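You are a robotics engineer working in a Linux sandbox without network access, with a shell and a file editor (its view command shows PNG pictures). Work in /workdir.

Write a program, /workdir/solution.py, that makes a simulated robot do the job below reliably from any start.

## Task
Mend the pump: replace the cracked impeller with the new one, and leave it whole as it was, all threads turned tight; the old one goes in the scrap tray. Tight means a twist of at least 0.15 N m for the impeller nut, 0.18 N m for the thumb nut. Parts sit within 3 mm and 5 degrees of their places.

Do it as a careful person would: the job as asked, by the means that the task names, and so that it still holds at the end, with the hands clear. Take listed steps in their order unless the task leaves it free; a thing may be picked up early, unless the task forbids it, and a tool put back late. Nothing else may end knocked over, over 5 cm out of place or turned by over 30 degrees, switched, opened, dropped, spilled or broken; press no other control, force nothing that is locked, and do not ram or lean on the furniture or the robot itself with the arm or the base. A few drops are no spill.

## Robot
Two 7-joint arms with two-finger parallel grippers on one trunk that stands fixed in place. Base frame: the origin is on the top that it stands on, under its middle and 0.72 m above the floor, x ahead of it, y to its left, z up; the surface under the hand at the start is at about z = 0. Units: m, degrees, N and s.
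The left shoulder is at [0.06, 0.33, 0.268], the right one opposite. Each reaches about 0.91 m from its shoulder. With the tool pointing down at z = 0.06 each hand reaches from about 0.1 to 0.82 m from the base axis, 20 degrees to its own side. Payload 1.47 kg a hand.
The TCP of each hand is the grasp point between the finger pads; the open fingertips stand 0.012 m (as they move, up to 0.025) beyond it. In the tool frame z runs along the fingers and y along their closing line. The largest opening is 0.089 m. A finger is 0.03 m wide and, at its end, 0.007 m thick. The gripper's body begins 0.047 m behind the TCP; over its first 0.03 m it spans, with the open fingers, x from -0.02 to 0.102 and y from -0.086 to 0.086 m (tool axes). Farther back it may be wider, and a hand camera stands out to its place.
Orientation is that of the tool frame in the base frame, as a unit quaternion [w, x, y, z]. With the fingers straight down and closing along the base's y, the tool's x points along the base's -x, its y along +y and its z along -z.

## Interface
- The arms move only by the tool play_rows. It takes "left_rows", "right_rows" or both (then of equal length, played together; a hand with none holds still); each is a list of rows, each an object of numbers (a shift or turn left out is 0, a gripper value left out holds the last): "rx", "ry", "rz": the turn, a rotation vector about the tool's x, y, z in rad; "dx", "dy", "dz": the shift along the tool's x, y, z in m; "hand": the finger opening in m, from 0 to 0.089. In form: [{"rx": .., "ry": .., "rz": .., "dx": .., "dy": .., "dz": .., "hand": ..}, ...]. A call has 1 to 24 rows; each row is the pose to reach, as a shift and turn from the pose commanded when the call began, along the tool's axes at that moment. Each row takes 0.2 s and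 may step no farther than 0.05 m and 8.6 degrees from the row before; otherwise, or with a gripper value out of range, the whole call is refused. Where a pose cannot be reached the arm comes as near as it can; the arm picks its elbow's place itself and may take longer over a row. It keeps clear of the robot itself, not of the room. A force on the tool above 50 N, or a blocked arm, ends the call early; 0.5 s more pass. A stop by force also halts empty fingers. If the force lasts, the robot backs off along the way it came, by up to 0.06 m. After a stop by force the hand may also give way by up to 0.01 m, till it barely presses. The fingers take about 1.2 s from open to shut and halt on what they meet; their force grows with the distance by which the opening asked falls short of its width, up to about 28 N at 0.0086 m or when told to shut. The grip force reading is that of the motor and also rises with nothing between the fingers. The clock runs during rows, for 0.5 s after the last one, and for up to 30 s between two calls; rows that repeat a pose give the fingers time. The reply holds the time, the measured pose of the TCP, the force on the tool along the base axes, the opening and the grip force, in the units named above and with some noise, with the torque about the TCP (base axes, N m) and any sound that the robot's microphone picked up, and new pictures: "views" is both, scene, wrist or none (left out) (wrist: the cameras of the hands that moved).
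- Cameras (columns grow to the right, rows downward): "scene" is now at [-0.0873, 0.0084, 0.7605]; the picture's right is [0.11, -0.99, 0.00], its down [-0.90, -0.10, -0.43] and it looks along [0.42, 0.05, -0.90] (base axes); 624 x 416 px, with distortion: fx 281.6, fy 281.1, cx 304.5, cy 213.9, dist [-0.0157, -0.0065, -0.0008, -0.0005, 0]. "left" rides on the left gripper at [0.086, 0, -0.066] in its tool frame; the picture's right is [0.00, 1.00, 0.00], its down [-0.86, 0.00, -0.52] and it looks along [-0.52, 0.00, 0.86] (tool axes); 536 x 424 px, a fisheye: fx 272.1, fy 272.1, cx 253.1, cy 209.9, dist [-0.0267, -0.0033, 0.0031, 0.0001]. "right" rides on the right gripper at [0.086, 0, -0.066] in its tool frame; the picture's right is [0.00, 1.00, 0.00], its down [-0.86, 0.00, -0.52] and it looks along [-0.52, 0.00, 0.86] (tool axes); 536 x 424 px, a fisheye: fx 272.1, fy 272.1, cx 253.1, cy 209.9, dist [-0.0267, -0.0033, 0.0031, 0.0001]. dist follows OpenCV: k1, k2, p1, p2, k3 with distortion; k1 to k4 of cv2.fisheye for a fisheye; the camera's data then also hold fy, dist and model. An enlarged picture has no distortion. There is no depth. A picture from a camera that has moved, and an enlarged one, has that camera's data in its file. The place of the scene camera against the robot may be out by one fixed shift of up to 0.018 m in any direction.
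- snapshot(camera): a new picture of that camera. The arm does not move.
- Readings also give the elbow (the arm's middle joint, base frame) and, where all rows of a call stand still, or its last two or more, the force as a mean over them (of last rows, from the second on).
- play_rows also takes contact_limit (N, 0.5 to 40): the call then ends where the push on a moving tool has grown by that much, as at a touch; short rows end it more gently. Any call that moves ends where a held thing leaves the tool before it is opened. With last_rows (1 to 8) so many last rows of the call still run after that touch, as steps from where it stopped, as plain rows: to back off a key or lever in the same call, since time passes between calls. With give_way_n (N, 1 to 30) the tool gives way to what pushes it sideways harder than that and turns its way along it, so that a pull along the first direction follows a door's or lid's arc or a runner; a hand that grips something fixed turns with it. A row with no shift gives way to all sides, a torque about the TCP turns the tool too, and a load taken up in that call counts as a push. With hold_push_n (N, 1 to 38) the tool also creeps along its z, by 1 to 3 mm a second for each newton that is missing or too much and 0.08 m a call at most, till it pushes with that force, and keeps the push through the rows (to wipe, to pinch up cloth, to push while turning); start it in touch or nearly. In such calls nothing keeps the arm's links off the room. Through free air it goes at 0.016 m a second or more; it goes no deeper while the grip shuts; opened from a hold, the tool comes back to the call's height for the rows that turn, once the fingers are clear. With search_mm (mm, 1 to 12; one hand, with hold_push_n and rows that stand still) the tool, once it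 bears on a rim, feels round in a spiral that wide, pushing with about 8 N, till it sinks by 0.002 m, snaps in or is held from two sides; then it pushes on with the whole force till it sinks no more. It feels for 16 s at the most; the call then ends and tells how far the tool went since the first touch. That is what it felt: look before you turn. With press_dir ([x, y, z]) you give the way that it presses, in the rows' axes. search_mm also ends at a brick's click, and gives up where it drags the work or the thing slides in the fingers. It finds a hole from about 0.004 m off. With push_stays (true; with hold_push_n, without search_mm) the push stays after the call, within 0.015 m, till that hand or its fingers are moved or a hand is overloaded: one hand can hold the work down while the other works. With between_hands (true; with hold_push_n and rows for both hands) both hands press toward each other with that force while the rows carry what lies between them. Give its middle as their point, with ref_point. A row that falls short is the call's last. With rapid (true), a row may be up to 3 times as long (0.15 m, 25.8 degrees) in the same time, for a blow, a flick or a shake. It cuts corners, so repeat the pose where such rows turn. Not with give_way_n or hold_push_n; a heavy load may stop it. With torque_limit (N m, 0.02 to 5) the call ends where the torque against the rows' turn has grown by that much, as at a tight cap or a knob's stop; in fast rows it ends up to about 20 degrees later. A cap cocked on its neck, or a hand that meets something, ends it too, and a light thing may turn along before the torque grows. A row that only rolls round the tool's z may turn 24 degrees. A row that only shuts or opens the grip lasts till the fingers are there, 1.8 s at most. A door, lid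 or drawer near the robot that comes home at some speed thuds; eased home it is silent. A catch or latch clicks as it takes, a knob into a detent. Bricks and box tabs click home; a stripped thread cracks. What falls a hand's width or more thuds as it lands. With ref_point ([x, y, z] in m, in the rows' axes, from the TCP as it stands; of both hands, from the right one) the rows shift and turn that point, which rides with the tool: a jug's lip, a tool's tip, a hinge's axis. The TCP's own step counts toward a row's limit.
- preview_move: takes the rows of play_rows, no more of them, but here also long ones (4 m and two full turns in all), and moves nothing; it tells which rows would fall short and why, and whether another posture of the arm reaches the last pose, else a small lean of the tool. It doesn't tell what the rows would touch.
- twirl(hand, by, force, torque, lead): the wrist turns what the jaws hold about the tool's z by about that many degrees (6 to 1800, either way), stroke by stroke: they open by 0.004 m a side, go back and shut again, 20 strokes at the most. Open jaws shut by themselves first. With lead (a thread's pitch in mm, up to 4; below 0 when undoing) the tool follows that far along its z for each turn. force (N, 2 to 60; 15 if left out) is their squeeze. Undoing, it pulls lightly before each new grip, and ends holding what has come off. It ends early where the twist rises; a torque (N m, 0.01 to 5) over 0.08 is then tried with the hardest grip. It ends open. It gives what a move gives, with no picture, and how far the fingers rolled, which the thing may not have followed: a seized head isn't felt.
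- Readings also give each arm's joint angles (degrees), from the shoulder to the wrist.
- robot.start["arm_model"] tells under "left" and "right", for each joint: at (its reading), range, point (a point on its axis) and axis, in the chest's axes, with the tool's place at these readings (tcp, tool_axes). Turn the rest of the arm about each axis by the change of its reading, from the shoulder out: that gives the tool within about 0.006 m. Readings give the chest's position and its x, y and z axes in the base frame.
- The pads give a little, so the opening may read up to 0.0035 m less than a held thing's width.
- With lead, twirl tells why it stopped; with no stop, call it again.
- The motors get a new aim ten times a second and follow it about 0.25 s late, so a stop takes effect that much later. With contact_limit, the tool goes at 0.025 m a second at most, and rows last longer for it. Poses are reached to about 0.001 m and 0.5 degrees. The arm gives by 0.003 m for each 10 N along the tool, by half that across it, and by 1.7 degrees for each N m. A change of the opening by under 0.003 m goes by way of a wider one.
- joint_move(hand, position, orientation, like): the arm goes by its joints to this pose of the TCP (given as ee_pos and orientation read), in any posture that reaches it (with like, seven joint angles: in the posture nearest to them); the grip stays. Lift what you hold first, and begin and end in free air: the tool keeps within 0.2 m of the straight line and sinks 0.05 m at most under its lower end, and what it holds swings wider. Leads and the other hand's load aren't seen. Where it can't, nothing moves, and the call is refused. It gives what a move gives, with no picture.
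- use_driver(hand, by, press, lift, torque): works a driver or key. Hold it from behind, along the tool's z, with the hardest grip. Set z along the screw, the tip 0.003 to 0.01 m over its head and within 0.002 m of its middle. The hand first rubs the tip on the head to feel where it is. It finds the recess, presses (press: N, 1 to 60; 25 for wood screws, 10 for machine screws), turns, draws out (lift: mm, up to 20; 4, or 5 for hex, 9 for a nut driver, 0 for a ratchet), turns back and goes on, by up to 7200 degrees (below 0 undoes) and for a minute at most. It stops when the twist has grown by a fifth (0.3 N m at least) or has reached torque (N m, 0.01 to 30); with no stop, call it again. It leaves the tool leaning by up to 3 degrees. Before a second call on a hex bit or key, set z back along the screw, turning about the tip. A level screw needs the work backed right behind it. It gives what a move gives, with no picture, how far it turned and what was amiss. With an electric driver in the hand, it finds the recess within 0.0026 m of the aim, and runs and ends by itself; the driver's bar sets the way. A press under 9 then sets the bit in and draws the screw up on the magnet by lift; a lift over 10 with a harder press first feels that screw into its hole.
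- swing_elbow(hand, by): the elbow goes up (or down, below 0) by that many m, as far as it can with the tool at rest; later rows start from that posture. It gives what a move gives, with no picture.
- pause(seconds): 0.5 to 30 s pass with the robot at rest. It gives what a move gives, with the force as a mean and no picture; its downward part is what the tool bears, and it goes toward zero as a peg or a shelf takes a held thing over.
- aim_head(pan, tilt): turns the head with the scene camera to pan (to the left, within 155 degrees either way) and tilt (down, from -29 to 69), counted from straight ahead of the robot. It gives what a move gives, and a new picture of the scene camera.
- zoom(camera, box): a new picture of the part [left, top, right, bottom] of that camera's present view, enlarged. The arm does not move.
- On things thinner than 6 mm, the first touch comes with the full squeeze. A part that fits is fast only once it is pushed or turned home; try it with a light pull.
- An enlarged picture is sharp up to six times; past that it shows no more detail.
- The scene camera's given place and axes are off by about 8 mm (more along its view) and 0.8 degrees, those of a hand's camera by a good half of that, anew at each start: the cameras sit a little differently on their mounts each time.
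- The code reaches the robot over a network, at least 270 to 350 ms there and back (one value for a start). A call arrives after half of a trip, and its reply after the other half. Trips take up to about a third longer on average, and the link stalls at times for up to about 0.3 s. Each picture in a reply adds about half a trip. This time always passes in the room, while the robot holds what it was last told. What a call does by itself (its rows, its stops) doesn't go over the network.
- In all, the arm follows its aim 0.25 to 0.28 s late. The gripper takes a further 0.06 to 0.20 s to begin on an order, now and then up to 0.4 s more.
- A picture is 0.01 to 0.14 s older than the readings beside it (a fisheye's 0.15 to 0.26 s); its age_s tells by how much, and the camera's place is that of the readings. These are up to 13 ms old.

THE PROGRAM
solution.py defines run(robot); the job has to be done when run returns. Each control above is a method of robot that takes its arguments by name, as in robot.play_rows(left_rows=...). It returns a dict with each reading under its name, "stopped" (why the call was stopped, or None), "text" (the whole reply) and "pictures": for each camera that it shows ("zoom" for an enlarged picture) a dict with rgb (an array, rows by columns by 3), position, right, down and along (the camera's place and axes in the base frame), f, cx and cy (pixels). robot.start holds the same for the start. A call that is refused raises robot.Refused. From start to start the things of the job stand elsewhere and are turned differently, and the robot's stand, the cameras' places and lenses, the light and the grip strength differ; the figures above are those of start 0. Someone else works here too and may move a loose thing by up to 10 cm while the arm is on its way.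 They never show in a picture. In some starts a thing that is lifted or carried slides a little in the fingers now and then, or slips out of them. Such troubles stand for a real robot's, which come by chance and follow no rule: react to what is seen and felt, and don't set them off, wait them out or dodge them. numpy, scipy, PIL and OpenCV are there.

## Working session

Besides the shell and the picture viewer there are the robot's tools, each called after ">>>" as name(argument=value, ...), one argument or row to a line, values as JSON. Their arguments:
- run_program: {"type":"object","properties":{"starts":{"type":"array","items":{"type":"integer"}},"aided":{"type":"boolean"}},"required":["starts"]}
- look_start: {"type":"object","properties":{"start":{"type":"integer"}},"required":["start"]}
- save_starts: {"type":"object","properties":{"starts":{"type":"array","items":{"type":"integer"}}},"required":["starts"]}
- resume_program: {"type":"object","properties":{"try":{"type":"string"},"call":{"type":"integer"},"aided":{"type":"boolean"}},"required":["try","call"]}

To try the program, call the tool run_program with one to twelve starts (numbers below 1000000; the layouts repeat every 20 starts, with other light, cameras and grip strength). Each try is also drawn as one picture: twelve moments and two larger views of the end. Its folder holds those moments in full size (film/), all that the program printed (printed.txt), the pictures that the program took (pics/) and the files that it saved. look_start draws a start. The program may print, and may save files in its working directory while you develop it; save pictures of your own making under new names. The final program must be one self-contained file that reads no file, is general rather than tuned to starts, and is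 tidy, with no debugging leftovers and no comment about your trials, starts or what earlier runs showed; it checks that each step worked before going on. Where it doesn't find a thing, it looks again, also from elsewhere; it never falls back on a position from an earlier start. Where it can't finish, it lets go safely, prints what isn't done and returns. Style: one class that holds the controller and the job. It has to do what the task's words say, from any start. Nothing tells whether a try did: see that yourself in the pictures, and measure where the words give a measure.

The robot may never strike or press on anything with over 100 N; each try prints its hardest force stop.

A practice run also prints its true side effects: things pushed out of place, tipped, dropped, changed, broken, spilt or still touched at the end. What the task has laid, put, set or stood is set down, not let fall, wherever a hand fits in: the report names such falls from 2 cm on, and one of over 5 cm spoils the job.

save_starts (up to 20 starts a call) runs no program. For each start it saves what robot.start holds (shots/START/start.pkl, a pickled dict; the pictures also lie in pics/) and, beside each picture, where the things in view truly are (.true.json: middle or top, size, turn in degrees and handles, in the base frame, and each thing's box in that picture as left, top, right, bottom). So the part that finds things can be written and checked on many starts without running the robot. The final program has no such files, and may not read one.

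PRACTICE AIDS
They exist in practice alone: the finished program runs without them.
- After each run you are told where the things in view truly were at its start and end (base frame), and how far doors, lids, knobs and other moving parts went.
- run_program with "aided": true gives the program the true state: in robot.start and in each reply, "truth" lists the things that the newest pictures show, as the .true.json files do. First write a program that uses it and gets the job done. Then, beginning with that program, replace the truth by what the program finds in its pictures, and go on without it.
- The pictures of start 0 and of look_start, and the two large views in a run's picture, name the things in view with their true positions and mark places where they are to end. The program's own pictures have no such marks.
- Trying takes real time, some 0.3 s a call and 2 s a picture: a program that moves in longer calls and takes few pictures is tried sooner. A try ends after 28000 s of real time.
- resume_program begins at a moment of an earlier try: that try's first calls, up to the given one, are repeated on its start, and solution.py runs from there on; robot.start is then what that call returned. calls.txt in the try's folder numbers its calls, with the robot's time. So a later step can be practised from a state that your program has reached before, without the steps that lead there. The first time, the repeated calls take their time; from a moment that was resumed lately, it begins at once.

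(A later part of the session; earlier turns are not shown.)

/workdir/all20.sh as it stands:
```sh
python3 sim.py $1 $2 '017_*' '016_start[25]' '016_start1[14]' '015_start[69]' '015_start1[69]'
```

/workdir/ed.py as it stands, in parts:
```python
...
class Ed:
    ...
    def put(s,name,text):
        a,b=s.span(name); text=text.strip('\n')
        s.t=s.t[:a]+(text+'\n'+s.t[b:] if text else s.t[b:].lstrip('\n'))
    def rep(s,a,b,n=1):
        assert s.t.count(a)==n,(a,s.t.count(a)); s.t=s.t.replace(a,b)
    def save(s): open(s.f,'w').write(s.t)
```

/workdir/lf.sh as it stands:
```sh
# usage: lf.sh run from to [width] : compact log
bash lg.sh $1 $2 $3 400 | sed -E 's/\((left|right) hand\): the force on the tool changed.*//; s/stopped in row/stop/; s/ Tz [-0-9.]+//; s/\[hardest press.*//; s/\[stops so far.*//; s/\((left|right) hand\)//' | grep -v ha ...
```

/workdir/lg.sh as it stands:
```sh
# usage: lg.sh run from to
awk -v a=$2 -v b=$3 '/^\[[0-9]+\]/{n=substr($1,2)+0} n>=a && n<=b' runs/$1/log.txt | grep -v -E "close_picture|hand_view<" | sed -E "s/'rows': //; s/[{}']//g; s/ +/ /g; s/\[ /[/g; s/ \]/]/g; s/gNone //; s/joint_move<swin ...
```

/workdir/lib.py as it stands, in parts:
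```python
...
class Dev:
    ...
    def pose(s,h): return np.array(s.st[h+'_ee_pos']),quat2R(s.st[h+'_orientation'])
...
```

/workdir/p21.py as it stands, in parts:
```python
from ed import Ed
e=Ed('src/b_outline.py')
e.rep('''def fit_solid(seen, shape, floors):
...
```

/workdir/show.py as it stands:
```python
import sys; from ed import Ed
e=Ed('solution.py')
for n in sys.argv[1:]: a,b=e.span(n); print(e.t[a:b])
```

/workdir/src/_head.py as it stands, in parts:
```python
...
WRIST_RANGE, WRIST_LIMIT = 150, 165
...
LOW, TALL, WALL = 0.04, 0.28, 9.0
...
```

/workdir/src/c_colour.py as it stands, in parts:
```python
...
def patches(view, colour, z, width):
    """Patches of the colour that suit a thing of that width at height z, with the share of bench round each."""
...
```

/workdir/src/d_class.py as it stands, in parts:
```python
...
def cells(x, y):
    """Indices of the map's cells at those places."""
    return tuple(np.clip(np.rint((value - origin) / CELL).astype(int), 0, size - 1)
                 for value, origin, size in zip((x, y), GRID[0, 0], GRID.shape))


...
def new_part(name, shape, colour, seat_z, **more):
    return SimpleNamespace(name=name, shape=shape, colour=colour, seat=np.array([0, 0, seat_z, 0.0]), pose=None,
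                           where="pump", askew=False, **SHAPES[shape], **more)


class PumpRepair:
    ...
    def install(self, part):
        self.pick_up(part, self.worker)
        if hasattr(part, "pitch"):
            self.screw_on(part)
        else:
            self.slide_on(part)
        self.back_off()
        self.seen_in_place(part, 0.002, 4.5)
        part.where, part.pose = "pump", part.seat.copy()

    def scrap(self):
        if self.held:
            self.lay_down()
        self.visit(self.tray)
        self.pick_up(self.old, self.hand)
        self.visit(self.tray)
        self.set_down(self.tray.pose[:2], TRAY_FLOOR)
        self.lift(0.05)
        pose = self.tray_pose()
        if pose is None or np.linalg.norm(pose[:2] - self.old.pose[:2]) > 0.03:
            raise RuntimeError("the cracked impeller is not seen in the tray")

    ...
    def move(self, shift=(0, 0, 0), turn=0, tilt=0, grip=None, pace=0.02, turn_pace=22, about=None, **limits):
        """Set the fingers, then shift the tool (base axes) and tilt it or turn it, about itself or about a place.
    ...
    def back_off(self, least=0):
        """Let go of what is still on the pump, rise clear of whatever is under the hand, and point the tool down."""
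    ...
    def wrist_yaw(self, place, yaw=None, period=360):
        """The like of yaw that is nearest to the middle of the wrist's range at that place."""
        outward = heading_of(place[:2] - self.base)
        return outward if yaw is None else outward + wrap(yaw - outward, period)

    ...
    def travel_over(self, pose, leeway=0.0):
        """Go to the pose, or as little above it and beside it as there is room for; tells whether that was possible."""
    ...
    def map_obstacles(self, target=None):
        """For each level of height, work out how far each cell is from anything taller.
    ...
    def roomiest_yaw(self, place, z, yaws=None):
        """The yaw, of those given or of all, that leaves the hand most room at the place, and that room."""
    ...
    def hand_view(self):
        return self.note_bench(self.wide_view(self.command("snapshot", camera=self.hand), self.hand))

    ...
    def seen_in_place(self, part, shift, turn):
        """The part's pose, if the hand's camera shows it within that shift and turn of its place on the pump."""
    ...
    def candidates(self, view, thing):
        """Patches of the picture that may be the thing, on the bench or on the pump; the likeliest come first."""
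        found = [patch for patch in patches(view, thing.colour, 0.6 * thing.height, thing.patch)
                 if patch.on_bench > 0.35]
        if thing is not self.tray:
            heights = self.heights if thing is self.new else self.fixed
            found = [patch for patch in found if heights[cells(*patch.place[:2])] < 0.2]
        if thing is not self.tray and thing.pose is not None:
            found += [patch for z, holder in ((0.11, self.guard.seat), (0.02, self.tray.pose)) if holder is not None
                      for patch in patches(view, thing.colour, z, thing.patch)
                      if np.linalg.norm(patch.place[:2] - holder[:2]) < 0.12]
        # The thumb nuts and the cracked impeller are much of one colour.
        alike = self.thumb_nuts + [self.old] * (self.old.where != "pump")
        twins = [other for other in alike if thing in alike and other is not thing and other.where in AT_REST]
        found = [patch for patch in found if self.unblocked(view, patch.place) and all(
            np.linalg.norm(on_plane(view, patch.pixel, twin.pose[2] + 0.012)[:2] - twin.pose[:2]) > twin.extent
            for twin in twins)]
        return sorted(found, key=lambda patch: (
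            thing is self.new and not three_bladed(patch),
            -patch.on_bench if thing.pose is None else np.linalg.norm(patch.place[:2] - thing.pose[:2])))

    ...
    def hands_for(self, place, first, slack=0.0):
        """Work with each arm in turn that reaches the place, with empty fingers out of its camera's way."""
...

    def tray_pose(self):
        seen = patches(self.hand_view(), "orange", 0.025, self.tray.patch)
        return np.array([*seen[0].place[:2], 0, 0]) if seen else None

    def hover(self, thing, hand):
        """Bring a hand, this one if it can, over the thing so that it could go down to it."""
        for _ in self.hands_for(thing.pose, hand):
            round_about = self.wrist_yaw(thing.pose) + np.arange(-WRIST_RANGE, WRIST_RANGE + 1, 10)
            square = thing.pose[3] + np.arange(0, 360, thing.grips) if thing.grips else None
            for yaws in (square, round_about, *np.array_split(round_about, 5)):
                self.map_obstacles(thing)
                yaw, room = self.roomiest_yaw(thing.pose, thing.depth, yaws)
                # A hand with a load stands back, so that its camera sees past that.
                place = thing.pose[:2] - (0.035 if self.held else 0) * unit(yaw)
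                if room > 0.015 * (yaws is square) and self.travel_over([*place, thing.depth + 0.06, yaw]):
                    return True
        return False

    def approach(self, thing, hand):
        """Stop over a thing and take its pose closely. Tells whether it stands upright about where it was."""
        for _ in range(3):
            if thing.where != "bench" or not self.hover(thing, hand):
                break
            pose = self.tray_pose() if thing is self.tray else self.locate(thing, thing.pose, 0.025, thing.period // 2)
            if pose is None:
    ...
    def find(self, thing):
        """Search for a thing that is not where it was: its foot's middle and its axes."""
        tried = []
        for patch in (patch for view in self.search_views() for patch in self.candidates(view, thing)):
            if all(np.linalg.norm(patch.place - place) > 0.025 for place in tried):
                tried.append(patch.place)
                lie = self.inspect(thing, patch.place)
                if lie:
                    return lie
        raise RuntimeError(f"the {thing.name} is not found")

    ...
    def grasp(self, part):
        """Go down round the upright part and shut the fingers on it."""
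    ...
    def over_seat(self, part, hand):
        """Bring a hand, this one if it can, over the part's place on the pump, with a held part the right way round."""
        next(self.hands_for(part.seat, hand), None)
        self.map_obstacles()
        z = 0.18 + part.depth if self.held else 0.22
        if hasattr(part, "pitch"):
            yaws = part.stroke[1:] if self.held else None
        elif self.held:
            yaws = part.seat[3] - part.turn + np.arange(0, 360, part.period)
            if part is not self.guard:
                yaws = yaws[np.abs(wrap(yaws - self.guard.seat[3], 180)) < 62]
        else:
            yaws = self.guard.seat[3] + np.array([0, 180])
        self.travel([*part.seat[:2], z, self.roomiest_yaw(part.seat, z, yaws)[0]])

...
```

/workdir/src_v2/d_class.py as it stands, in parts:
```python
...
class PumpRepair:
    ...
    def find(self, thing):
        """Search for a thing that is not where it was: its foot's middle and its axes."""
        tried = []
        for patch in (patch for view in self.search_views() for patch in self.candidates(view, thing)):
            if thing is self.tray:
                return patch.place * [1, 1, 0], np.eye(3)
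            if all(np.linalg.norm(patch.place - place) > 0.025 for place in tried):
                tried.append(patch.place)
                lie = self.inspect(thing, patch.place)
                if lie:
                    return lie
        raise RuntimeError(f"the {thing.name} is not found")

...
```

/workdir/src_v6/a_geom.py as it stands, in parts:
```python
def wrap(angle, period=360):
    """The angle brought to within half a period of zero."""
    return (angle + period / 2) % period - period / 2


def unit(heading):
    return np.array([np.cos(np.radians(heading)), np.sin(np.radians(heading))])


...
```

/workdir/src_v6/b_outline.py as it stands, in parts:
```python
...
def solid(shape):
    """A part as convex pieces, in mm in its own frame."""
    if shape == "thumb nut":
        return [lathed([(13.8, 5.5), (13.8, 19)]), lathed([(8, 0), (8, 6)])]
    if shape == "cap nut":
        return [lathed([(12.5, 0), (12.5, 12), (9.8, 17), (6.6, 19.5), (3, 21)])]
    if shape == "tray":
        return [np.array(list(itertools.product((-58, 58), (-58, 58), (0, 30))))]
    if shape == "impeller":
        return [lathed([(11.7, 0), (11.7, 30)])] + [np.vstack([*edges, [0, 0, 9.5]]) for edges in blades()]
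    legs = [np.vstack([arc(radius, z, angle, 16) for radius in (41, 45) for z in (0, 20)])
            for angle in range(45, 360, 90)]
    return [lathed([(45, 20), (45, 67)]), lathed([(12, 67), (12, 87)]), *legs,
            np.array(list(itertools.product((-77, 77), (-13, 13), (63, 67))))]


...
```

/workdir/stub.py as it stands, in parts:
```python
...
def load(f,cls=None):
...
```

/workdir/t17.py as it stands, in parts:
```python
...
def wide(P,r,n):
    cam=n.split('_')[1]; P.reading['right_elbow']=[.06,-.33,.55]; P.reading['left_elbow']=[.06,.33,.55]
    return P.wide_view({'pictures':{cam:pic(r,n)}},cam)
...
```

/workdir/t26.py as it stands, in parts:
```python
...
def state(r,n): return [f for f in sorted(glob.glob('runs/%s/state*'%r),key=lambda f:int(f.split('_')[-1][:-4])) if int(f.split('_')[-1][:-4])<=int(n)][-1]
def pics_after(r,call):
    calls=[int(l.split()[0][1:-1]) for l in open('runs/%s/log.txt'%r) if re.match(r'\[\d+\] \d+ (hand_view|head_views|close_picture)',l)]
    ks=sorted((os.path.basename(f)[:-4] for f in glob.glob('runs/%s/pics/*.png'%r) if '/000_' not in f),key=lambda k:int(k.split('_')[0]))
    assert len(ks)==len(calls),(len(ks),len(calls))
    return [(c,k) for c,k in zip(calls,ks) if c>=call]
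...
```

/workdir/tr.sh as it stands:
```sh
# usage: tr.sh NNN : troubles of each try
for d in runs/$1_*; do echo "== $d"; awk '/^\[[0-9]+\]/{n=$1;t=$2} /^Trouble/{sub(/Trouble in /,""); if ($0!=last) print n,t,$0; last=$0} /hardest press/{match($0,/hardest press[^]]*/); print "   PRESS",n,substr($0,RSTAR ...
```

```bash
cd /workdir && cat > e37.py <<'EOF'
from ed import Ed
e=Ed()
e.rep('''        self.seen_in_place(part, 0.002, 4.5)
''','''        error = wrap(part.seat[3] - self.seen_in_place(part, 0.002, 14)[3], part.period)
        if abs(error) > 2:
            # The impeller has some play on its shaft.
            self.grasp(part)
            self.move(turn=error, turn_pace=3, torque_limit=0.2)
            self.back_off()
            self.seen_in_place(part, 0.002, 3.5)
''')
e.put('tray_pose','''
    def tray_pose(self):
        seen = self.candidates(self.hand_view(), self.tray)
        return np.array([*seen[0].place[:2], 0, 0]) if seen else None
''')
e.put('hover','''
    def hover(self, thing, hand):
        """Bring a hand, this one if it can, over the thing so that it could go down to it."""
        for _ in self.hands_for(thing.pose, hand):
            round_about = self.wrist_yaw(thing.pose) + np.arange(-WRIST_RANGE, WRIST_RANGE + 1, 10)
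            choices = [(yaws, 0) for yaws in (round_about, *np.array_split(round_about, 5))]
            if thing.grips:
                choices.insert(0, (thing.pose[3] + np.arange(0, 360, thing.grips), 0.015))
            if thing is self.guard:
                # Gripped as it was taken off, it goes back the same way round.
                choices.insert(0, ([thing.pose[3] - 180 * np.rint(thing.turn / 180)], 0.01))
            for yaws, least_room in choices:
                self.map_obstacles(thing)
                yaw, room = self.roomiest_yaw(thing.pose, thing.depth, yaws)
                # A hand with a load stands back, so that its camera sees past that.
                place = thing.pose[:2] - (0.035 if self.held else 0) * unit(yaw)
                if room > least_room and self.travel_over([*place, thing.depth + 0.06, yaw]):
                    return True
        return False
''')
e.rep('where="pump", askew=False,','where="pump", turn=0.0, askew=False,')
e.rep('''                yaws = yaws[np.abs(wrap(yaws - self.guard.seat[3], 180)) < 62]
''','''                yaws = yaws[np.abs(wrap(yaws - self.guard.seat[3], 180)) < 62]
            elif self.roomiest_yaw(part.seat, z, yaws[:1])[1] > 0.025:
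                yaws = yaws[:1]
''')
e.rep('''        found = [patch for patch in patches(view, thing.colour, 0.6 * thing.height, thing.patch)
                 if patch.on_bench > 0.35]
        if thing is not self.tray:
            heights = self.heights if thing is self.new else self.fixed
            found = [patch for patch in found if heights[cells(*patch.place[:2])] < 0.2]
''','''        heights = self.heights if thing is self.new else self.fixed
        level, tallest = (0.025, WALL) if thing is self.tray else (0.6 * thing.height, 0.2)
        found = [patch for patch in patches(view, thing.colour, level, thing.patch)
                 if patch.on_bench > 0.35 and heights[cells(*patch.place[:2])] < tallest]
''')
e.rep('''            if all(np.linalg.norm(patch.place - place) > 0.025 for place in tried):
''','''            if thing is self.tray:
                return patch.place, np.eye(3)
            if all(np.linalg.norm(patch.place - place) > 0.025 for place in tried):
''')
e.save()
e=Ed('src/b_outline.py')
e.rep('''    if shape == "tray":
        return [np.array(list(itertools.product((-58, 58), (-58, 58), (0, 30))))]
''','')
e.save()
EOF
python3 e37.py; bash build.sh; cat > t32.py <<'EOF'
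# tray candidates in all wide pictures: any false ones?
from t26 import *
bad=tot=0
for d in sorted(glob.glob('runs/022_*')+glob.glob('runs/021_*')):
    r=d[5:]; P=load(state(r,60),S.PumpRepair); true=P.tray.pose[:2].copy(); P.map_obstacles(); P.tray.pose=None; P.tray.where='lost'; L=[x for x in pics_after(r,0) if 'zoom' not in x[1]]
    for c,k in L[:8]+L[8::max(1,len(L)//25)]:
        cs=P.candidates(wide(P,r,k),P.tray); tot+=len(cs)
        for p in cs:
            if np.linalg.norm(p.place[:2]-true)>.045: print(r,k,p.place,true,p.on_bench); bad+=1
print(bad,tot)
EOF
python3 t32.py | tail; bash all20.sh 0 1 | tail -1
```

```text
1624 solution.py
021_start22 361_right [0.489 0.335 0.025] [0.52  0.369] 1.0
021_start30 376_right [0.228 0.524 0.025] [0.252 0.582] 1.0
021_start35 525_left [ 0.486 -0.44   0.025] [ 0.476 -0.487] 0.7884187082405345
022_start203 004_scene [0.512 0.362 0.025] [0.554 0.409] 1.0
022_start214 160_right [0.404 0.266 0.025] [0.45  0.303] 0.46153846153846156
5 297
20 of 20 drops 0
```

>>> run_program(
  starts=[302,304,305,307,309,312,317,319,318,310,311,315],
)

```text
start 302: the program ran to its end; ended at 842 s after 346 calls; force stops 0; side effects: none; picture: runs/023_start302/film.png
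truly, at the start (base frame, m): new impeller middle [0.246, -0.156, 0.015], turned 35.0 degrees; impeller guard middle [0.24, 0.113, 0.117], turned -135.0 degrees; impeller nut middle [0.24, 0.113, 0.12], turned -135.0 degrees; thumb nut middle [0.285, 0.158, 0.149], turned -135.0 degrees; thumb nut middle [0.196, 0.069, 0.149], turned -135.0 degrees; cracked impeller middle [0.239, 0.111, 0.095], turned -135.0 degrees; pump scrap top [0.52, 0.371, 0.004], turned -135.0 degrees; leaflet middle [0.659, 0.143, 0.133], turned -133.0 degrees; scrap tray middle [0.52, 0.371, 0.015], turned -135.0 degrees
truly, at the end (base frame, m): new impeller middle [0.24, 0.116, 0.095], turned 104.0 degrees; impeller guard middle [0.241, 0.114, 0.116], turned -135.0 degrees; impeller nut middle [0.24, 0.113, 0.12], turned 91.0 degrees; thumb nut middle [0.285, 0.158, 0.149], turned 98.0 degrees; thumb nut middle [0.196, 0.069, 0.149], turned 85.0 degrees; cracked impeller middle [0.522, 0.37, 0.019], turned 5.0 degrees; pump scrap top [0.52, 0.371, 0.004], turned -135.0 degrees
The pump is mended. troubles 0

start 304: the program ran to its end; ended at 894 s after 378 calls; force stops 0; side effects: none; picture: runs/023_start304/film.png
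truly, at the start (base frame, m): new impeller middle [0.19, -0.071, 0.015], turned -165.0 degrees; impeller guard middle [0.24, 0.184, 0.117], turned -135.0 degrees; impeller nut middle [0.24, 0.184, 0.12], turned -135.0 degrees; thumb nut middle [0.285, 0.228, 0.149], turned -135.0 degrees; thumb nut middle [0.196, 0.139, 0.149], turned -135.0 degrees; cracked impeller middle [0.239, 0.182, 0.095], turned -135.0 degrees; pump scrap top [0.52, 0.442, 0.004], turned -135.0 degrees
truly, at the end (base frame, m): new impeller middle [0.243, 0.183, 0.095], turned -16.0 degrees; impeller guard middle [0.241, 0.184, 0.116], turned -135.0 degrees; impeller nut middle [0.24, 0.184, 0.12], turned 94.0 degrees; thumb nut middle [0.285, 0.228, 0.149], turned 1.0 degrees; thumb nut middle [0.196, 0.139, 0.149], turned 75.0 degrees; cracked impeller middle [0.517, 0.439, 0.019], turned -166.0 degrees; pump scrap top [0.52, 0.442, 0.004], turned -135.0 degrees
The pump is mended. troubles 1

start 305: the program ran to its end; ended at 841 s after 338 calls; force stops 0; side effects: none; picture: runs/023_start305/film.png
truly, at the start (base frame, m): new impeller middle [0.195, -0.09, 0.015], turned 141.0 degrees; impeller guard middle [0.24, 0.113, 0.117], turned -135.0 degrees; impeller nut middle [0.24, 0.113, 0.12], turned -135.0 degrees; thumb nut middle [0.285, 0.158, 0.149], turned -135.0 degrees; thumb nut middle [0.196, 0.069, 0.149], turned -135.0 degrees; cracked impeller middle [0.239, 0.111, 0.095], turned -135.0 degrees; pump scrap top [0.52, 0.371, 0.004], turned -135.0 degrees; scrap tray middle [0.52, 0.371, 0.015], turned -135.0 degrees; leaflet middle [0.636, 0.131, 0.133], turned -152.0 degrees
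truly, at the end (base frame, m): new impeller middle [0.24, 0.115, 0.095], turned 104.0 degrees; impeller guard middle [0.241, 0.113, 0.116], turned -135.0 degrees; impeller nut middle [0.24, 0.113, 0.12], turned 91.0 degrees; thumb nut middle [0.285, 0.158, 0.149], turned 44.0 degrees; thumb nut middle [0.196, 0.069, 0.149], turned -170.0 degrees; cracked impeller middle [0.527, 0.37, 0.019], turned 5.0 degrees; pump scrap top [0.52, 0.371, 0.004], turned -135.0 degrees
The pump is mended. troubles 0

start 307: the program ran to its end; ended at 852 s after 349 calls; force stops 0; side effects: none; picture: runs/023_start307/film.png
truly, at the start (base frame, m): new impeller middle [0.22, -0.13, 0.015], turned -46.0 degrees; impeller guard middle [0.205, 0.148, 0.117], turned -135.0 degrees; impeller nut middle [0.205, 0.148, 0.12], turned -135.0 degrees; thumb nut middle [0.25, 0.193, 0.149], turned -135.0 degrees; thumb nut middle [0.161, 0.104, 0.149], turned -135.0 degrees; cracked impeller middle [0.203, 0.147, 0.095], turned -135.0 degrees; pump scrap top [0.484, 0.407, 0.004], turned -135.0 degrees; leaflet middle [0.564, 0.222, 0.133], turned -133.0 degrees; scrap tray middle [0.484, 0.407, 0.015], turned -135.0 degrees
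truly, at the end (base frame, m): new impeller middle [0.204, 0.147, 0.095], turned -135.0 degrees; impeller guard middle [0.205, 0.149, 0.116], turned -135.0 degrees; impeller nut middle [0.205, 0.148, 0.12], turned -159.0 degrees; thumb nut middle [0.25, 0.193, 0.149], turned -54.0 degrees; thumb nut middle [0.161, 0.104, 0.149], turned 84.0 degrees; cracked impeller middle [0.489, 0.407, 0.019], turned 30.0 degrees; pump scrap top [0.484, 0.407, 0.004], turned -135.0 degrees
The pump is mended. troubles 0

start 309: the program ran to its end; ended at 884 s after 357 calls; force stops 0; side effects: none; picture: runs/023_start309/film.png
truly, at the start (base frame, m): new impeller middle [0.107, 0.09, 0.015], turned -131.0 degrees; impeller guard middle [0.24, 0.184, 0.117], turned -135.0 degrees; impeller nut middle [0.24, 0.184, 0.12], turned -135.0 degrees; thumb nut middle [0.285, 0.228, 0.149], turned -135.0 degrees; thumb nut middle [0.196, 0.139, 0.149], turned -135.0 degrees; cracked impeller middle [0.239, 0.182, 0.095], turned -135.0 degrees; pump scrap top [0.52, 0.442, 0.004], turned -135.0 degrees; scrap tray middle [0.52, 0.442, 0.015], turned -135.0 degrees; leaflet middle [0.553, 0.093, 0.133], turned -134.0 degrees
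truly, at the end (base frame, m): new impeller middle [0.239, 0.182, 0.095], turned -135.0 degrees; impeller guard middle [0.241, 0.185, 0.116], turned -135.0 degrees; impeller nut middle [0.24, 0.184, 0.12], turned 81.0 degrees; thumb nut middle [0.285, 0.228, 0.149], turned 99.0 degrees; thumb nut middle [0.196, 0.139, 0.149], turned 82.0 degrees; cracked impeller middle [0.519, 0.442, 0.019], turned -166.0 degrees; pump scrap top [0.52, 0.442, 0.004], turned -135.0 degrees
The pump is mended. troubles 0

start 312: the program ran to its end; ended at 918 s after 394 calls; force stops 0; side effects: none; picture: runs/023_start312/film.png
truly, at the start (base frame, m): new impeller middle [0.244, -0.166, 0.015], turned -138.0 degrees; impeller guard middle [0.24, 0.113, 0.117], turned -135.0 degrees; impeller nut middle [0.24, 0.113, 0.12], turned -135.0 degrees; thumb nut middle [0.285, 0.158, 0.149], turned -135.0 degrees; thumb nut middle [0.196, 0.069, 0.149], turned -135.0 degrees; cracked impeller middle [0.239, 0.111, 0.095], turned -135.0 degrees; pump scrap top [0.52, 0.371, 0.004], turned -135.0 degrees; leaflet middle [0.638, 0.122, 0.133], turned -149.0 degrees; scrap tray middle [0.52, 0.371, 0.015], turned -135.0 degrees
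truly, at the end (base frame, m): new impeller middle [0.243, 0.112, 0.095], turned -14.0 degrees; impeller guard middle [0.24, 0.112, 0.116], turned -135.0 degrees; impeller nut middle [0.24, 0.113, 0.12], turned 92.0 degrees; thumb nut middle [0.285, 0.158, 0.149], turned -154.0 degrees; thumb nut middle [0.196, 0.069, 0.149], turned 83.0 degrees; cracked impeller middle [0.528, 0.374, 0.019], turned 5.0 degrees; pump scrap top [0.52, 0.371, 0.004], turned -135.0 degrees
The pump is mended. troubles 1

start 317: the program ran to its end; ended at 976 s after 427 calls; force stops 0; side effects: none; picture: runs/023_start317/film.png
truly, at the start (base frame, m): new impeller middle [0.11, -0.111, 0.015], turned 57.0 degrees; impeller guard middle [0.134, 0.078, 0.117], turned -135.0 degrees; impeller nut middle [0.134, 0.078, 0.12], turned -135.0 degrees; thumb nut middle [0.179, 0.122, 0.149], turned -135.0 degrees; thumb nut middle [0.09, 0.033, 0.149], turned -135.0 degrees; cracked impeller middle [0.133, 0.076, 0.095], turned -135.0 degrees; pump scrap top [0.414, 0.336, 0.004], turned -135.0 degrees; leaflet middle [0.572, 0.17, 0.133], turned -143.0 degrees
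truly, at the end (base frame, m): new impeller middle [0.134, 0.081, 0.095], turned 104.0 degrees; impeller guard middle [0.134, 0.077, 0.116], turned -135.0 degrees; impeller nut middle [0.134, 0.078, 0.12], turned -98.0 degrees; thumb nut middle [0.179, 0.122, 0.149], turned 143.0 degrees; thumb nut middle [0.09, 0.033, 0.149], turned -116.0 degrees; cracked impeller middle [0.418, 0.336, 0.019], turned -179.0 degrees; pump scrap top [0.414, 0.336, 0.004], turned -135.0 degrees
The pump is mended. troubles 0

start 319: the program ran to its end; ended at 847 s after 350 calls; force stops 0; side effects: none; picture: runs/023_start319/film.png
truly, at the start (base frame, m): new impeller middle [0.229, -0.014, 0.015], turned -152.0 degrees; impeller guard middle [0.24, 0.2, 0.117], turned -90.0 degrees; impeller nut middle [0.24, 0.2, 0.12], turned -90.0 degrees; thumb nut middle [0.24, 0.263, 0.149], turned -90.0 degrees; thumb nut middle [0.24, 0.137, 0.149], turned -90.0 degrees; cracked impeller middle [0.24, 0.197, 0.095], turned -90.0 degrees; pump scrap top [0.255, 0.58, 0.004], turned -90.0 degrees; leaflet middle [0.503, 0.447, 0.133], turned -110.0 degrees
truly, at the end (base frame, m): new impeller middle [0.238, 0.202, 0.095], turned 150.0 degrees; impeller guard middle [0.241, 0.201, 0.116], turned -90.0 degrees; impeller nut middle [0.24, 0.2, 0.12], turned -83.0 degrees; thumb nut middle [0.24, 0.263, 0.149], turned 93.0 degrees; thumb nut middle [0.24, 0.137, 0.149], turned 141.0 degrees; cracked impeller middle [0.254, 0.59, 0.019], turned 53.0 degrees; pump scrap top [0.255, 0.58, 0.004], turned -90.0 degrees
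The pump is mended. troubles 0

start 318: the program ran to its end; ended at 845 s after 348 calls; force stops 0; side effects: none; picture: runs/023_start318/film.png
truly, at the start (base frame, m): new impeller middle [0.105, -0.037, 0.015], turned -141.0 degrees; impeller guard middle [0.17, 0.113, 0.117], turned -135.0 degrees; impeller nut middle [0.17, 0.113, 0.12], turned -135.0 degrees; thumb nut middle [0.214, 0.158, 0.149], turned -135.0 degrees; thumb nut middle [0.125, 0.069, 0.149], turned -135.0 degrees; cracked impeller middle [0.168, 0.111, 0.095], turned -135.0 degrees; pump scrap top [0.449, 0.371, 0.004], turned -135.0 degrees; leaflet middle [0.518, 0.034, 0.133], turned -140.0 degrees; scrap tray middle [0.449, 0.371, 0.015], turned -135.0 degrees
truly, at the end (base frame, m): new impeller middle [0.172, 0.112, 0.095], turned -15.0 degrees; impeller guard middle [0.17, 0.114, 0.116], turned -135.0 degrees; impeller nut middle [0.17, 0.113, 0.12], turned 113.0 degrees; thumb nut middle [0.214, 0.158, 0.149], turned 80.0 degrees; thumb nut middle [0.125, 0.069, 0.149], turned -173.0 degrees; cracked impeller middle [0.452, 0.373, 0.019], turned 6.0 degrees; pump scrap top [0.449, 0.371, 0.004], turned -135.0 degrees
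The pump is mended. troubles 0

start 310: the program ran to its end; ended at 883 s after 359 calls; force stops 0; side effects: none; picture: runs/023_start310/film.png
truly, at the start (base frame, m): new impeller middle [0.214, -0.056, 0.015], turned -42.0 degrees; impeller guard middle [0.24, 0.2, 0.117], turned -90.0 degrees; impeller nut middle [0.24, 0.2, 0.12], turned -90.0 degrees; thumb nut middle [0.24, 0.263, 0.149], turned -90.0 degrees; thumb nut middle [0.24, 0.137, 0.149], turned -90.0 degrees; cracked impeller middle [0.24, 0.197, 0.095], turned -90.0 degrees; pump scrap top [0.255, 0.58, 0.004], turned -90.0 degrees; leaflet middle [0.502, 0.398, 0.133], turned -78.0 degrees; scrap tray middle [0.255, 0.58, 0.015], turned -90.0 degrees
truly, at the end (base frame, m): new impeller middle [0.24, 0.197, 0.095], turned -88.0 degrees; impeller guard middle [0.24, 0.201, 0.116], turned -90.0 degrees; impeller nut middle [0.24, 0.2, 0.12], turned 121.0 degrees; thumb nut middle [0.24, 0.263, 0.149], turned 126.0 degrees; thumb nut middle [0.24, 0.137, 0.149], turned -129.0 degrees; cracked impeller middle [0.262, 0.594, 0.019], turned 53.0 degrees; pump scrap top [0.255, 0.58, 0.004], turned -90.0 degrees
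The pump is mended. troubles 0

start 311: the program ran to its end; ended at 736 s after 378 calls; force stops 0; side effects: none; picture: runs/023_start311/film.png
truly, at the start (base frame, m): new impeller middle [0.211, -0.122, 0.015], turned 101.0 degrees; impeller guard middle [0.24, 0.113, 0.117], turned -135.0 degrees; impeller nut middle [0.24, 0.113, 0.12], turned -135.0 degrees; thumb nut middle [0.285, 0.158, 0.149], turned -135.0 degrees; thumb nut middle [0.196, 0.069, 0.149], turned -135.0 degrees; cracked impeller middle [0.239, 0.111, 0.095], turned -135.0 degrees; pump scrap top [0.52, 0.371, 0.004], turned -135.0 degrees; scrap tray middle [0.52, 0.371, 0.015], turned -135.0 degrees; leaflet middle [0.604, 0.15, 0.133], turned -142.0 degrees
truly, at the end (base frame, m): new impeller middle [0.211, -0.122, 0.015], turned 101.0 degrees; impeller guard middle [0.28, -0.03, 0.044], turned -141.0 degrees; impeller nut middle [0.38, -0.09, 0.011], turned 4.0 degrees; thumb nut middle [0.36, -0.03, 0.01], turned 87.0 degrees; thumb nut middle [0.159, -0.03, 0.01], turned 105.0 degrees; cracked impeller middle [0.518, 0.372, 0.019], turned 65.0 degrees; pump scrap top [0.52, 0.371, 0.004], turned -135.0 degrees
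Not done: put the cracked impeller in the scrap tray; fit th troubles 12

start 315: the program ran to its end; ended at 908 s after 371 calls; force stops 0; side effects: none; picture: runs/023_start315/film.png
truly, at the start (base frame, m): new impeller middle [0.121, -0.04, 0.015], turned 117.0 degrees; impeller guard middle [0.219, -0.205, 0.117], turned 135.0 degrees; impeller nut middle [0.219, -0.205, 0.12], turned 135.0 degrees; thumb nut middle [0.264, -0.25, 0.149], turned 135.0 degrees; thumb nut middle [0.175, -0.161, 0.149], turned 135.0 degrees; cracked impeller middle [0.217, -0.203, 0.095], turned 135.0 degrees; pump scrap top [0.477, -0.484, 0.004], turned 135.0 degrees; scrap tray middle [0.477, -0.484, 0.015], turned 135.0 degrees; leaflet middle [0.223, -0.627, 0.133], turned 131.0 degrees
truly, at the end (base frame, m): new impeller middle [0.222, -0.204, 0.095], turned 16.0 degrees; impeller guard middle [0.22, -0.206, 0.116], turned 135.0 degrees; impeller nut middle [0.219, -0.205, 0.12], turned 131.0 degrees; thumb nut middle [0.264, -0.25, 0.149], turned 35.0 degrees; thumb nut middle [0.175, -0.161, 0.149], turned -8.0 degrees; cracked impeller middle [0.481, -0.48, 0.019], turned 40.0 degrees; pump scrap top [0.477, -0.484, 0.004], turned 135.0 degrees
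The pump is mended. troubles 0
```

```bash
cd /workdir; bash tr.sh 023 | grep -v PRESS; grep -c "leant on" runs/023_*/log.txt | grep -v ":0"; grep -h "move<install" runs/023_*/log.txt | cut -c1-200
```

```text
== runs/023_start302
== runs/023_start304
[317] 751 'fit the far thumb nut': the far thumb nut is no longer between the fingers
== runs/023_start305
== runs/023_start307
== runs/023_start309
== runs/023_start310
== runs/023_start311
[188] 429 'put the cracked impeller in the scrap tray': the cracked impeller is not seen in the tray
== runs/023_start312
[288] 654 'fit the guard': the guard does not go home
== runs/023_start315
== runs/023_start317
== runs/023_start318
== runs/023_start319
[207] 484 move<install<attempt {'torque_limit': 0.2, 'rows': '1 gNone [0.  0.  0.  2.6]'} r [240.9 184.  124.3] yaw 91 F [-1.3, 0.7, 0.2] Tz -0.03 gap 24.4  
[219] 517 move<install<attempt {'torque_limit': 0.2, 'rows': '1 gNone [0.  0.  0.  2.3]'} r [240.7 200.1 123.3] yaw 32 F [-0.3, -0.6, -0.1] Tz 0.0 gap 22.3  
```

```bash
cd /workdir && bash lf.sh 023_start311 176 200 200 | head -80; python3 show.py tray_pose scrap candidates unblocked
```

```text
[176] 404 grasp<take_off 1 g0.049 [0. 0. 0. -0.] l [241.1 113.6 219.9] yaw -135 F [0.2,-0.1,-0.6] gap 48.5 
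[177] 409 lift<lower CL: 5,20 [0. 0. 96. -0.] l [241.2 113.4 124.2] yaw -135 F [-0.1,1.2,0.3] gap 48.5 
[178] 411 shut_on<grasp 1 g0 [0. 0. 0. -0.] l [241.2 113.4 124.2] yaw -135 F [-0.8,-0.3,0.3] gap 21.9 
[179] 413 lift<draw_out CL: 14,6 [0. 0. -30. -0.] l [241.7 113.5 154.3] yaw -135 F [-0.2,-0.5,-0.6] gap 21.9 
[180] 414 lift<back_off 4 [0. 0. -70. -0.] l [241.7 113.9 224.] yaw -135 F [-0.7,1.0,-0.9] gap 21.9 
[181] 418 JM<travel l [488.9 367.9 169.9] yaw 5 F [0.6,-0.4,-0.3] gap 21.9 q [-1 -3 -3 130 0 52 0] 
[183] 419 set_down<scrap 2 [37.6 0.4 0. -0.] l [525.6 370.1 169.9] yaw 5 F [0.9,-0.4,-0.7] gap 21.9 
[184] 425 lift<lower CL: 4,22 [0. 0. 151. -0.] l [525.7 370.4 48.] yaw 5 F [-0.4,0.3,1.1] gap 21.9 stop 19 
[185] 427 lift<set_down 4 g0.0399 [0. 0. -60. -0.] l [525.5 370.3 107.6] yaw 5 F [0.6,-0.1,-0.2] gap 39.4 
 FIT 21 impeller at [525.1 368.2 -7.9] d [-1.1 -2.1 -11.9] [245.5 -0.1 0.1] q 0.87
[187] 429 lift<scrap 3 [0. 0. -50. -0.] l [525.7 370.3 157.9] yaw 5 F [0.4,0.0,0.1] gap 39.4 
Trouble in put the cracked impeller in the scrap tray: the cracked impeller is not seen in the tray
[190] 432 JM<travel l [526.9 370.1 169.9] yaw 5 F [0.6,0.4,0.3] gap 70.2 q [-4 3 0 122 0 53 0] 
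[192] 434 JM<travel l [531.4 369.1 103.5] yaw 6 F [-0.7,0.7,0.0] gap 70.2 q [-4 10 0 125 0 43 0] 
 FIT 22 impeller at [524.9 368.2 -8.] d [-7.1 -0.8 -12.] [245.5 -0. 0.2] q 0.90
[194] 436 grasp<pick_up 2 g0.049 [0.6 0. 0. -0.] l [532.4 369.1 103.9] yaw 6 F [-0.3,-0.7,-0.3] gap 49.5 
[195] 440 lift<lower CL: 5,12 [0. 0. 56. -0.] l [532.2 368.7 47.9] yaw 6 F [0.4,-0.4,-0.1] gap 49.5 
[196] 441 shut_on<grasp 1 g0 [0. 0. 0. -0.] l [532.4 369.2 48.4] yaw 6 F [-0.2,-0.1,1.8] gap 22.2 
[197] 442 lift<back_off 2 [0. 0. -20. -0.] l [532.1 369.1 68.2] yaw 6 F [-0.1,0.5,0.4] gap 22.2 
[198] 444 JM<travel l [489.2 368. 170.4] yaw 5 F [0.2,-0.4,-0.6] gap 22.2 q [-4 -3 0 130 0 52 0] 
[200] 446 set_down<scrap 2 [35.3 0.3 0. -0.] l [523.8 370.1 169.5] yaw 5 F [0.2,0.0,-0.4] gap 22.2 

    def tray_pose(self):
        seen = self.candidates(self.hand_view(), self.tray)
        return np.array([*seen[0].place[:2], 0, 0]) if seen else None

    def scrap(self):
        if self.held:
            self.lay_down()
        self.visit(self.tray)
        self.pick_up(self.old, self.hand)
        self.visit(self.tray)
        self.set_down(self.tray.pose[:2], TRAY_FLOOR)
        self.lift(0.05)
        pose = self.tray_pose()
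        if pose is None or np.linalg.norm(pose[:2] - self.old.pose[:2]) > 0.03:
            raise RuntimeError("the cracked impeller is not seen in the tray")

    def candidates(self, view, thing):
        """Patches of the picture that may be the thing, on the bench or on the pump; the likeliest come first."""
        heights = self.heights if thing is self.new else self.fixed
        level, tallest = (0.025, WALL) if thing is self.tray else (0.6 * thing.height, 0.2)
        found = [patch for patch in patches(view, thing.colour, level, thing.patch)
                 if patch.on_bench > 0.35 and heights[cells(*patch.place[:2])] < tallest]
        if thing is not self.tray and thing.pose is not None:
            found += [patch for z, holder in ((0.11, self.guard.seat), (0.02, self.tray.pose)) if holder is not None
                      for patch in patches(view, thing.colour, z, thing.patch)
                      if np.linalg.norm(patch.place[:2] - holder[:2]) < 0.12]
        # The thumb nuts and the cracked impeller are much of one colour.
        alike = self.thumb_nuts + [self.old] * (self.old.where != "pump")
        twins = [other for other in alike if thing in alike and other is not thing and other.where in AT_REST]
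        found = [patch for patch in found if self.unblocked(view, patch.place) and all(
            np.linalg.norm(on_plane(view, patch.pixel, twin.pose[2] + 0.012)[:2] - twin.pose[:2]) > twin.extent
            for twin in twins)]
        return sorted(found, key=lambda patch: (
            thing is self.new and not three_bladed(patch),
            -patch.on_bench if thing.pose is None else np.linalg.norm(patch.place[:2] - thing.pose[:2])))

    def unblocked(view, points):
        rays = points - view["position"]
        rays = rays / np.linalg.norm(rays, axis=-1, keepdims=True)
        balls = np.array([ball for ball, _ in view["arms"]]) - view["position"]
        radii = np.array([radius for _, radius in view["arms"]])
        return (rays @ balls.T < np.sqrt(np.maximum((balls**2).sum(1) - radii**2, 0))).all(-1)
```

```bash
cd /workdir && cat t26.py t32.py; ls runs/023_start311 | head -30
```

```text
# wide pictures after a call: args run call part_index [n] ; draws candidates (green) and raw mask (magenta)
from t17 import *
import os,re
def state(r,n): return [f for f in sorted(glob.glob('runs/%s/state*'%r),key=lambda f:int(f.split('_')[-1][:-4])) if int(f.split('_')[-1][:-4])<=int(n)][-1]
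def pics_after(r,call):
    calls=[int(l.split()[0][1:-1]) for l in open('runs/%s/log.txt'%r) if re.match(r'\[\d+\] \d+ (hand_view|head_views|close_picture)',l)]
    ks=sorted((os.path.basename(f)[:-4] for f in glob.glob('runs/%s/pics/*.png'%r) if '/000_' not in f),key=lambda k:int(k.split('_')[0]))
    assert len(ks)==len(calls),(len(ks),len(calls))
    return [(c,k) for c,k in zip(calls,ks) if c>=call]
def show(r,call,idx,n=3,skip=0):
    P=load(state(r,call),S.PumpRepair); P.map_obstacles(); th=P.things[idx]; out=[]
    for c,k in [x for x in pics_after(r,call) if 'zoom' not in x[1]][skip:skip+n]:
        v=wide(P,r,k); im=v['rgb'].copy()
        if th.colour!='white': cv2.drawContours(im,cv2.findContours(S.coloured(v['tone'],th.colour).astype(np.uint8),1,1)[0],-1,(255,0,255))
        cs=P.candidates(v,th)
        for p in cs: cv2.polylines(im,[p.contour],True,(0,255,0))
        print(r,c,k,[(p.place.round(3).tolist(),round(float(p.on_bench),2)) for p in cs][:3]); im=cv2.resize(im,(500,380)); cv2.putText(im,'%s %d'%(r,c),(5,20),0,.6,(255,255,0),2); out.append(im)
    return out
if __name__=='__main__':
    out=sum([show(a.split(':')[0],*map(int,a.split(':')[1:])) for a in sys.argv[1:]],[]); out+=[out[0]*0]*(-len(out)%3)
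    cv2.imwrite('pics/m.png',np.vstack([np.hstack(out[i:i+3]) for i in range(0,len(out),3)])[...,::-1])
# tray candidates in all wide pictures: any false ones?
from t26 import *
bad=tot=0
for d in sorted(glob.glob('runs/022_*')+glob.glob('runs/021_*')):
    r=d[5:]; P=load(state(r,60),S.PumpRepair); true=P.tray.pose[:2].copy(); P.map_obstacles(); P.tray.pose=None; P.tray.where='lost'; L=[x for x in pics_after(r,0) if 'zoom' not in x[1]]
    for c,k in L[:8]+L[8::max(1,len(L)//25)]:
        cs=P.candidates(wide(P,r,k),P.tray); tot+=len(cs)
        for p in cs:
            if np.linalg.norm(p.place[:2]-true)>.045: print(r,k,p.place,true,p.on_bench); bad+=1
print(bad,tot)
calls.txt
cwd.txt
film
film.png
fits.pkl
lies.pkl
log.txt
map_031.png
map_376.png
pics
printed.txt
solution.py
state_000.pkl
state_005.pkl
state_027.pkl
state_031.pkl
state_070.pkl
state_110.pkl
state_125.pkl
state_164.pkl
state_169.pkl
state_376.pkl
```

```bash
cd /workdir && python3 t26.py 023_start311:180:6:6; python3 show.py patches visit; grep -n "WALL" src/*.py
```

```text
023_start311 182 218_left [([0.526, 0.37, 0.025], 0.84)]
023_start311 188 225_left []
023_start311 191 228_left [([0.524, 0.371, 0.025], 0.77)]
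023_start311 199 236_left [([0.524, 0.37, 0.025], 0.85)]
023_start311 205 243_left []
023_start311 208 246_left [([0.524, 0.371, 0.025], 0.88)]
def patches(view, colour, z, width):
    """Patches of the colour that suit a thing of that width at height z, with the share of bench round each."""
    tone = view["tone"]
    core = coloured(tone, colour)
    masks = [core]
    if colour == "white":
        # Only its lit faces are brighter than the bench; the others are merely a little warmer.
        warmth = over_surround(cv2.GaussianBlur(tone[..., 1] - tone[..., 2], (0, 0), 1), 0.25)
        light = tone[..., 0]
        shaded = core & (warmth > 0.045) & (light > -0.6)
        core = core & (over_surround(light, 1.5) > 0.17) & (light > np.where(warmth > 0.03, -0.08, 0.32))
        masks = [core | shaded, core]
    bench = coloured(tone, "bench")
    found = []
    for mask in masks:
        mask = cv2.morphologyEx(mask.astype(np.uint8), cv2.MORPH_CLOSE, disc(2))
        for contour in cv2.findContours(mask, cv2.RETR_EXTERNAL, cv2.CHAIN_APPROX_NONE)[0]:
            rim = cv2.convexHull(on_plane(view, contour, z)[..., :2].astype(np.float32))
            place = np.array([*centroid(rim), z])
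            if (0.4 < cv2.contourArea(rim) / (np.pi / 4 * width**2) < 2.6
                    and all(np.linalg.norm(place - other.place) > width / 3 for other in found)):
                patch = cv2.drawContours(np.zeros_like(mask), [contour], 0, 1, -1)
                surround = cv2.dilate(patch, disc(9)) > cv2.dilate(patch, disc(4))
                if core[patch > 0].mean() > 0.25 and not (colour == "white" and paper_or_fringe(tone, patch)):
                    found.append(SimpleNamespace(view=view, contour=contour[:, 0], pixel=centroid(contour),
                                                 place=place, on_bench=bench[surround].mean()))
    return found

    def visit(self, thing, hand=None):
        """Find a thing wherever it is by now, have it stand upright on the bench, and stop over it."""
        for _ in range(5):
            if self.approach(thing, hand or self.worker):
                return
            foot, axes = self.find(thing)
            thing.pose = np.array([*foot[:2], self.floor_at(foot), heading_of(axes[:, 0])])
            thing.where = "bench" if thing is self.tray or (axes[2, 2] > 0.9 and foot[2] < 0.02) else "unsure"
            if self.approach(thing, hand or self.worker):
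                return
            if thing is not self.tray:
                self.rescue(thing, foot, axes)
        raise RuntimeError(f"the {thing.name} does not stand where a hand can get at it")

src/_head.py:48:PUMP_TOP, STUD_OFFSET, STUD_NUT_TOP, GUARD_WALL, TRAY_FLOOR = 0.073, 0.063, 0.159, 0.043, 0.004
src/_head.py:56:LOW, TALL, WALL = 0.04, 0.28, 9.0
src/_head.py:58:NO_WALL = (GRID[..., 0] < 0.15) | (np.linalg.norm(np.abs(GRID[..., :2]) - BASES["left"], axis=-1) < 0.2)
src/d_class.py:404:        self.fixed = WALL * ~bench_top(self.bare, self.guard.seat)
src/d_class.py:448:        unseen = (cv2.morphologyEx(known, cv2.MORPH_CLOSE, disc(2)) == 0) & (self.fixed < WALL)
src/d_class.py:453:        self.elbow_room = depth_inside((heights < WALL) | NO_WALL)
src/d_class.py:698:        level, tallest = (0.025, WALL) if thing is self.tray else (0.6 * thing.height, 0.2)
src/d_class.py:889:            along, above, sides, opening, leeway = 0.026, 0.008, [GUARD_WALL, -GUARD_WALL], 0.03, 25
```

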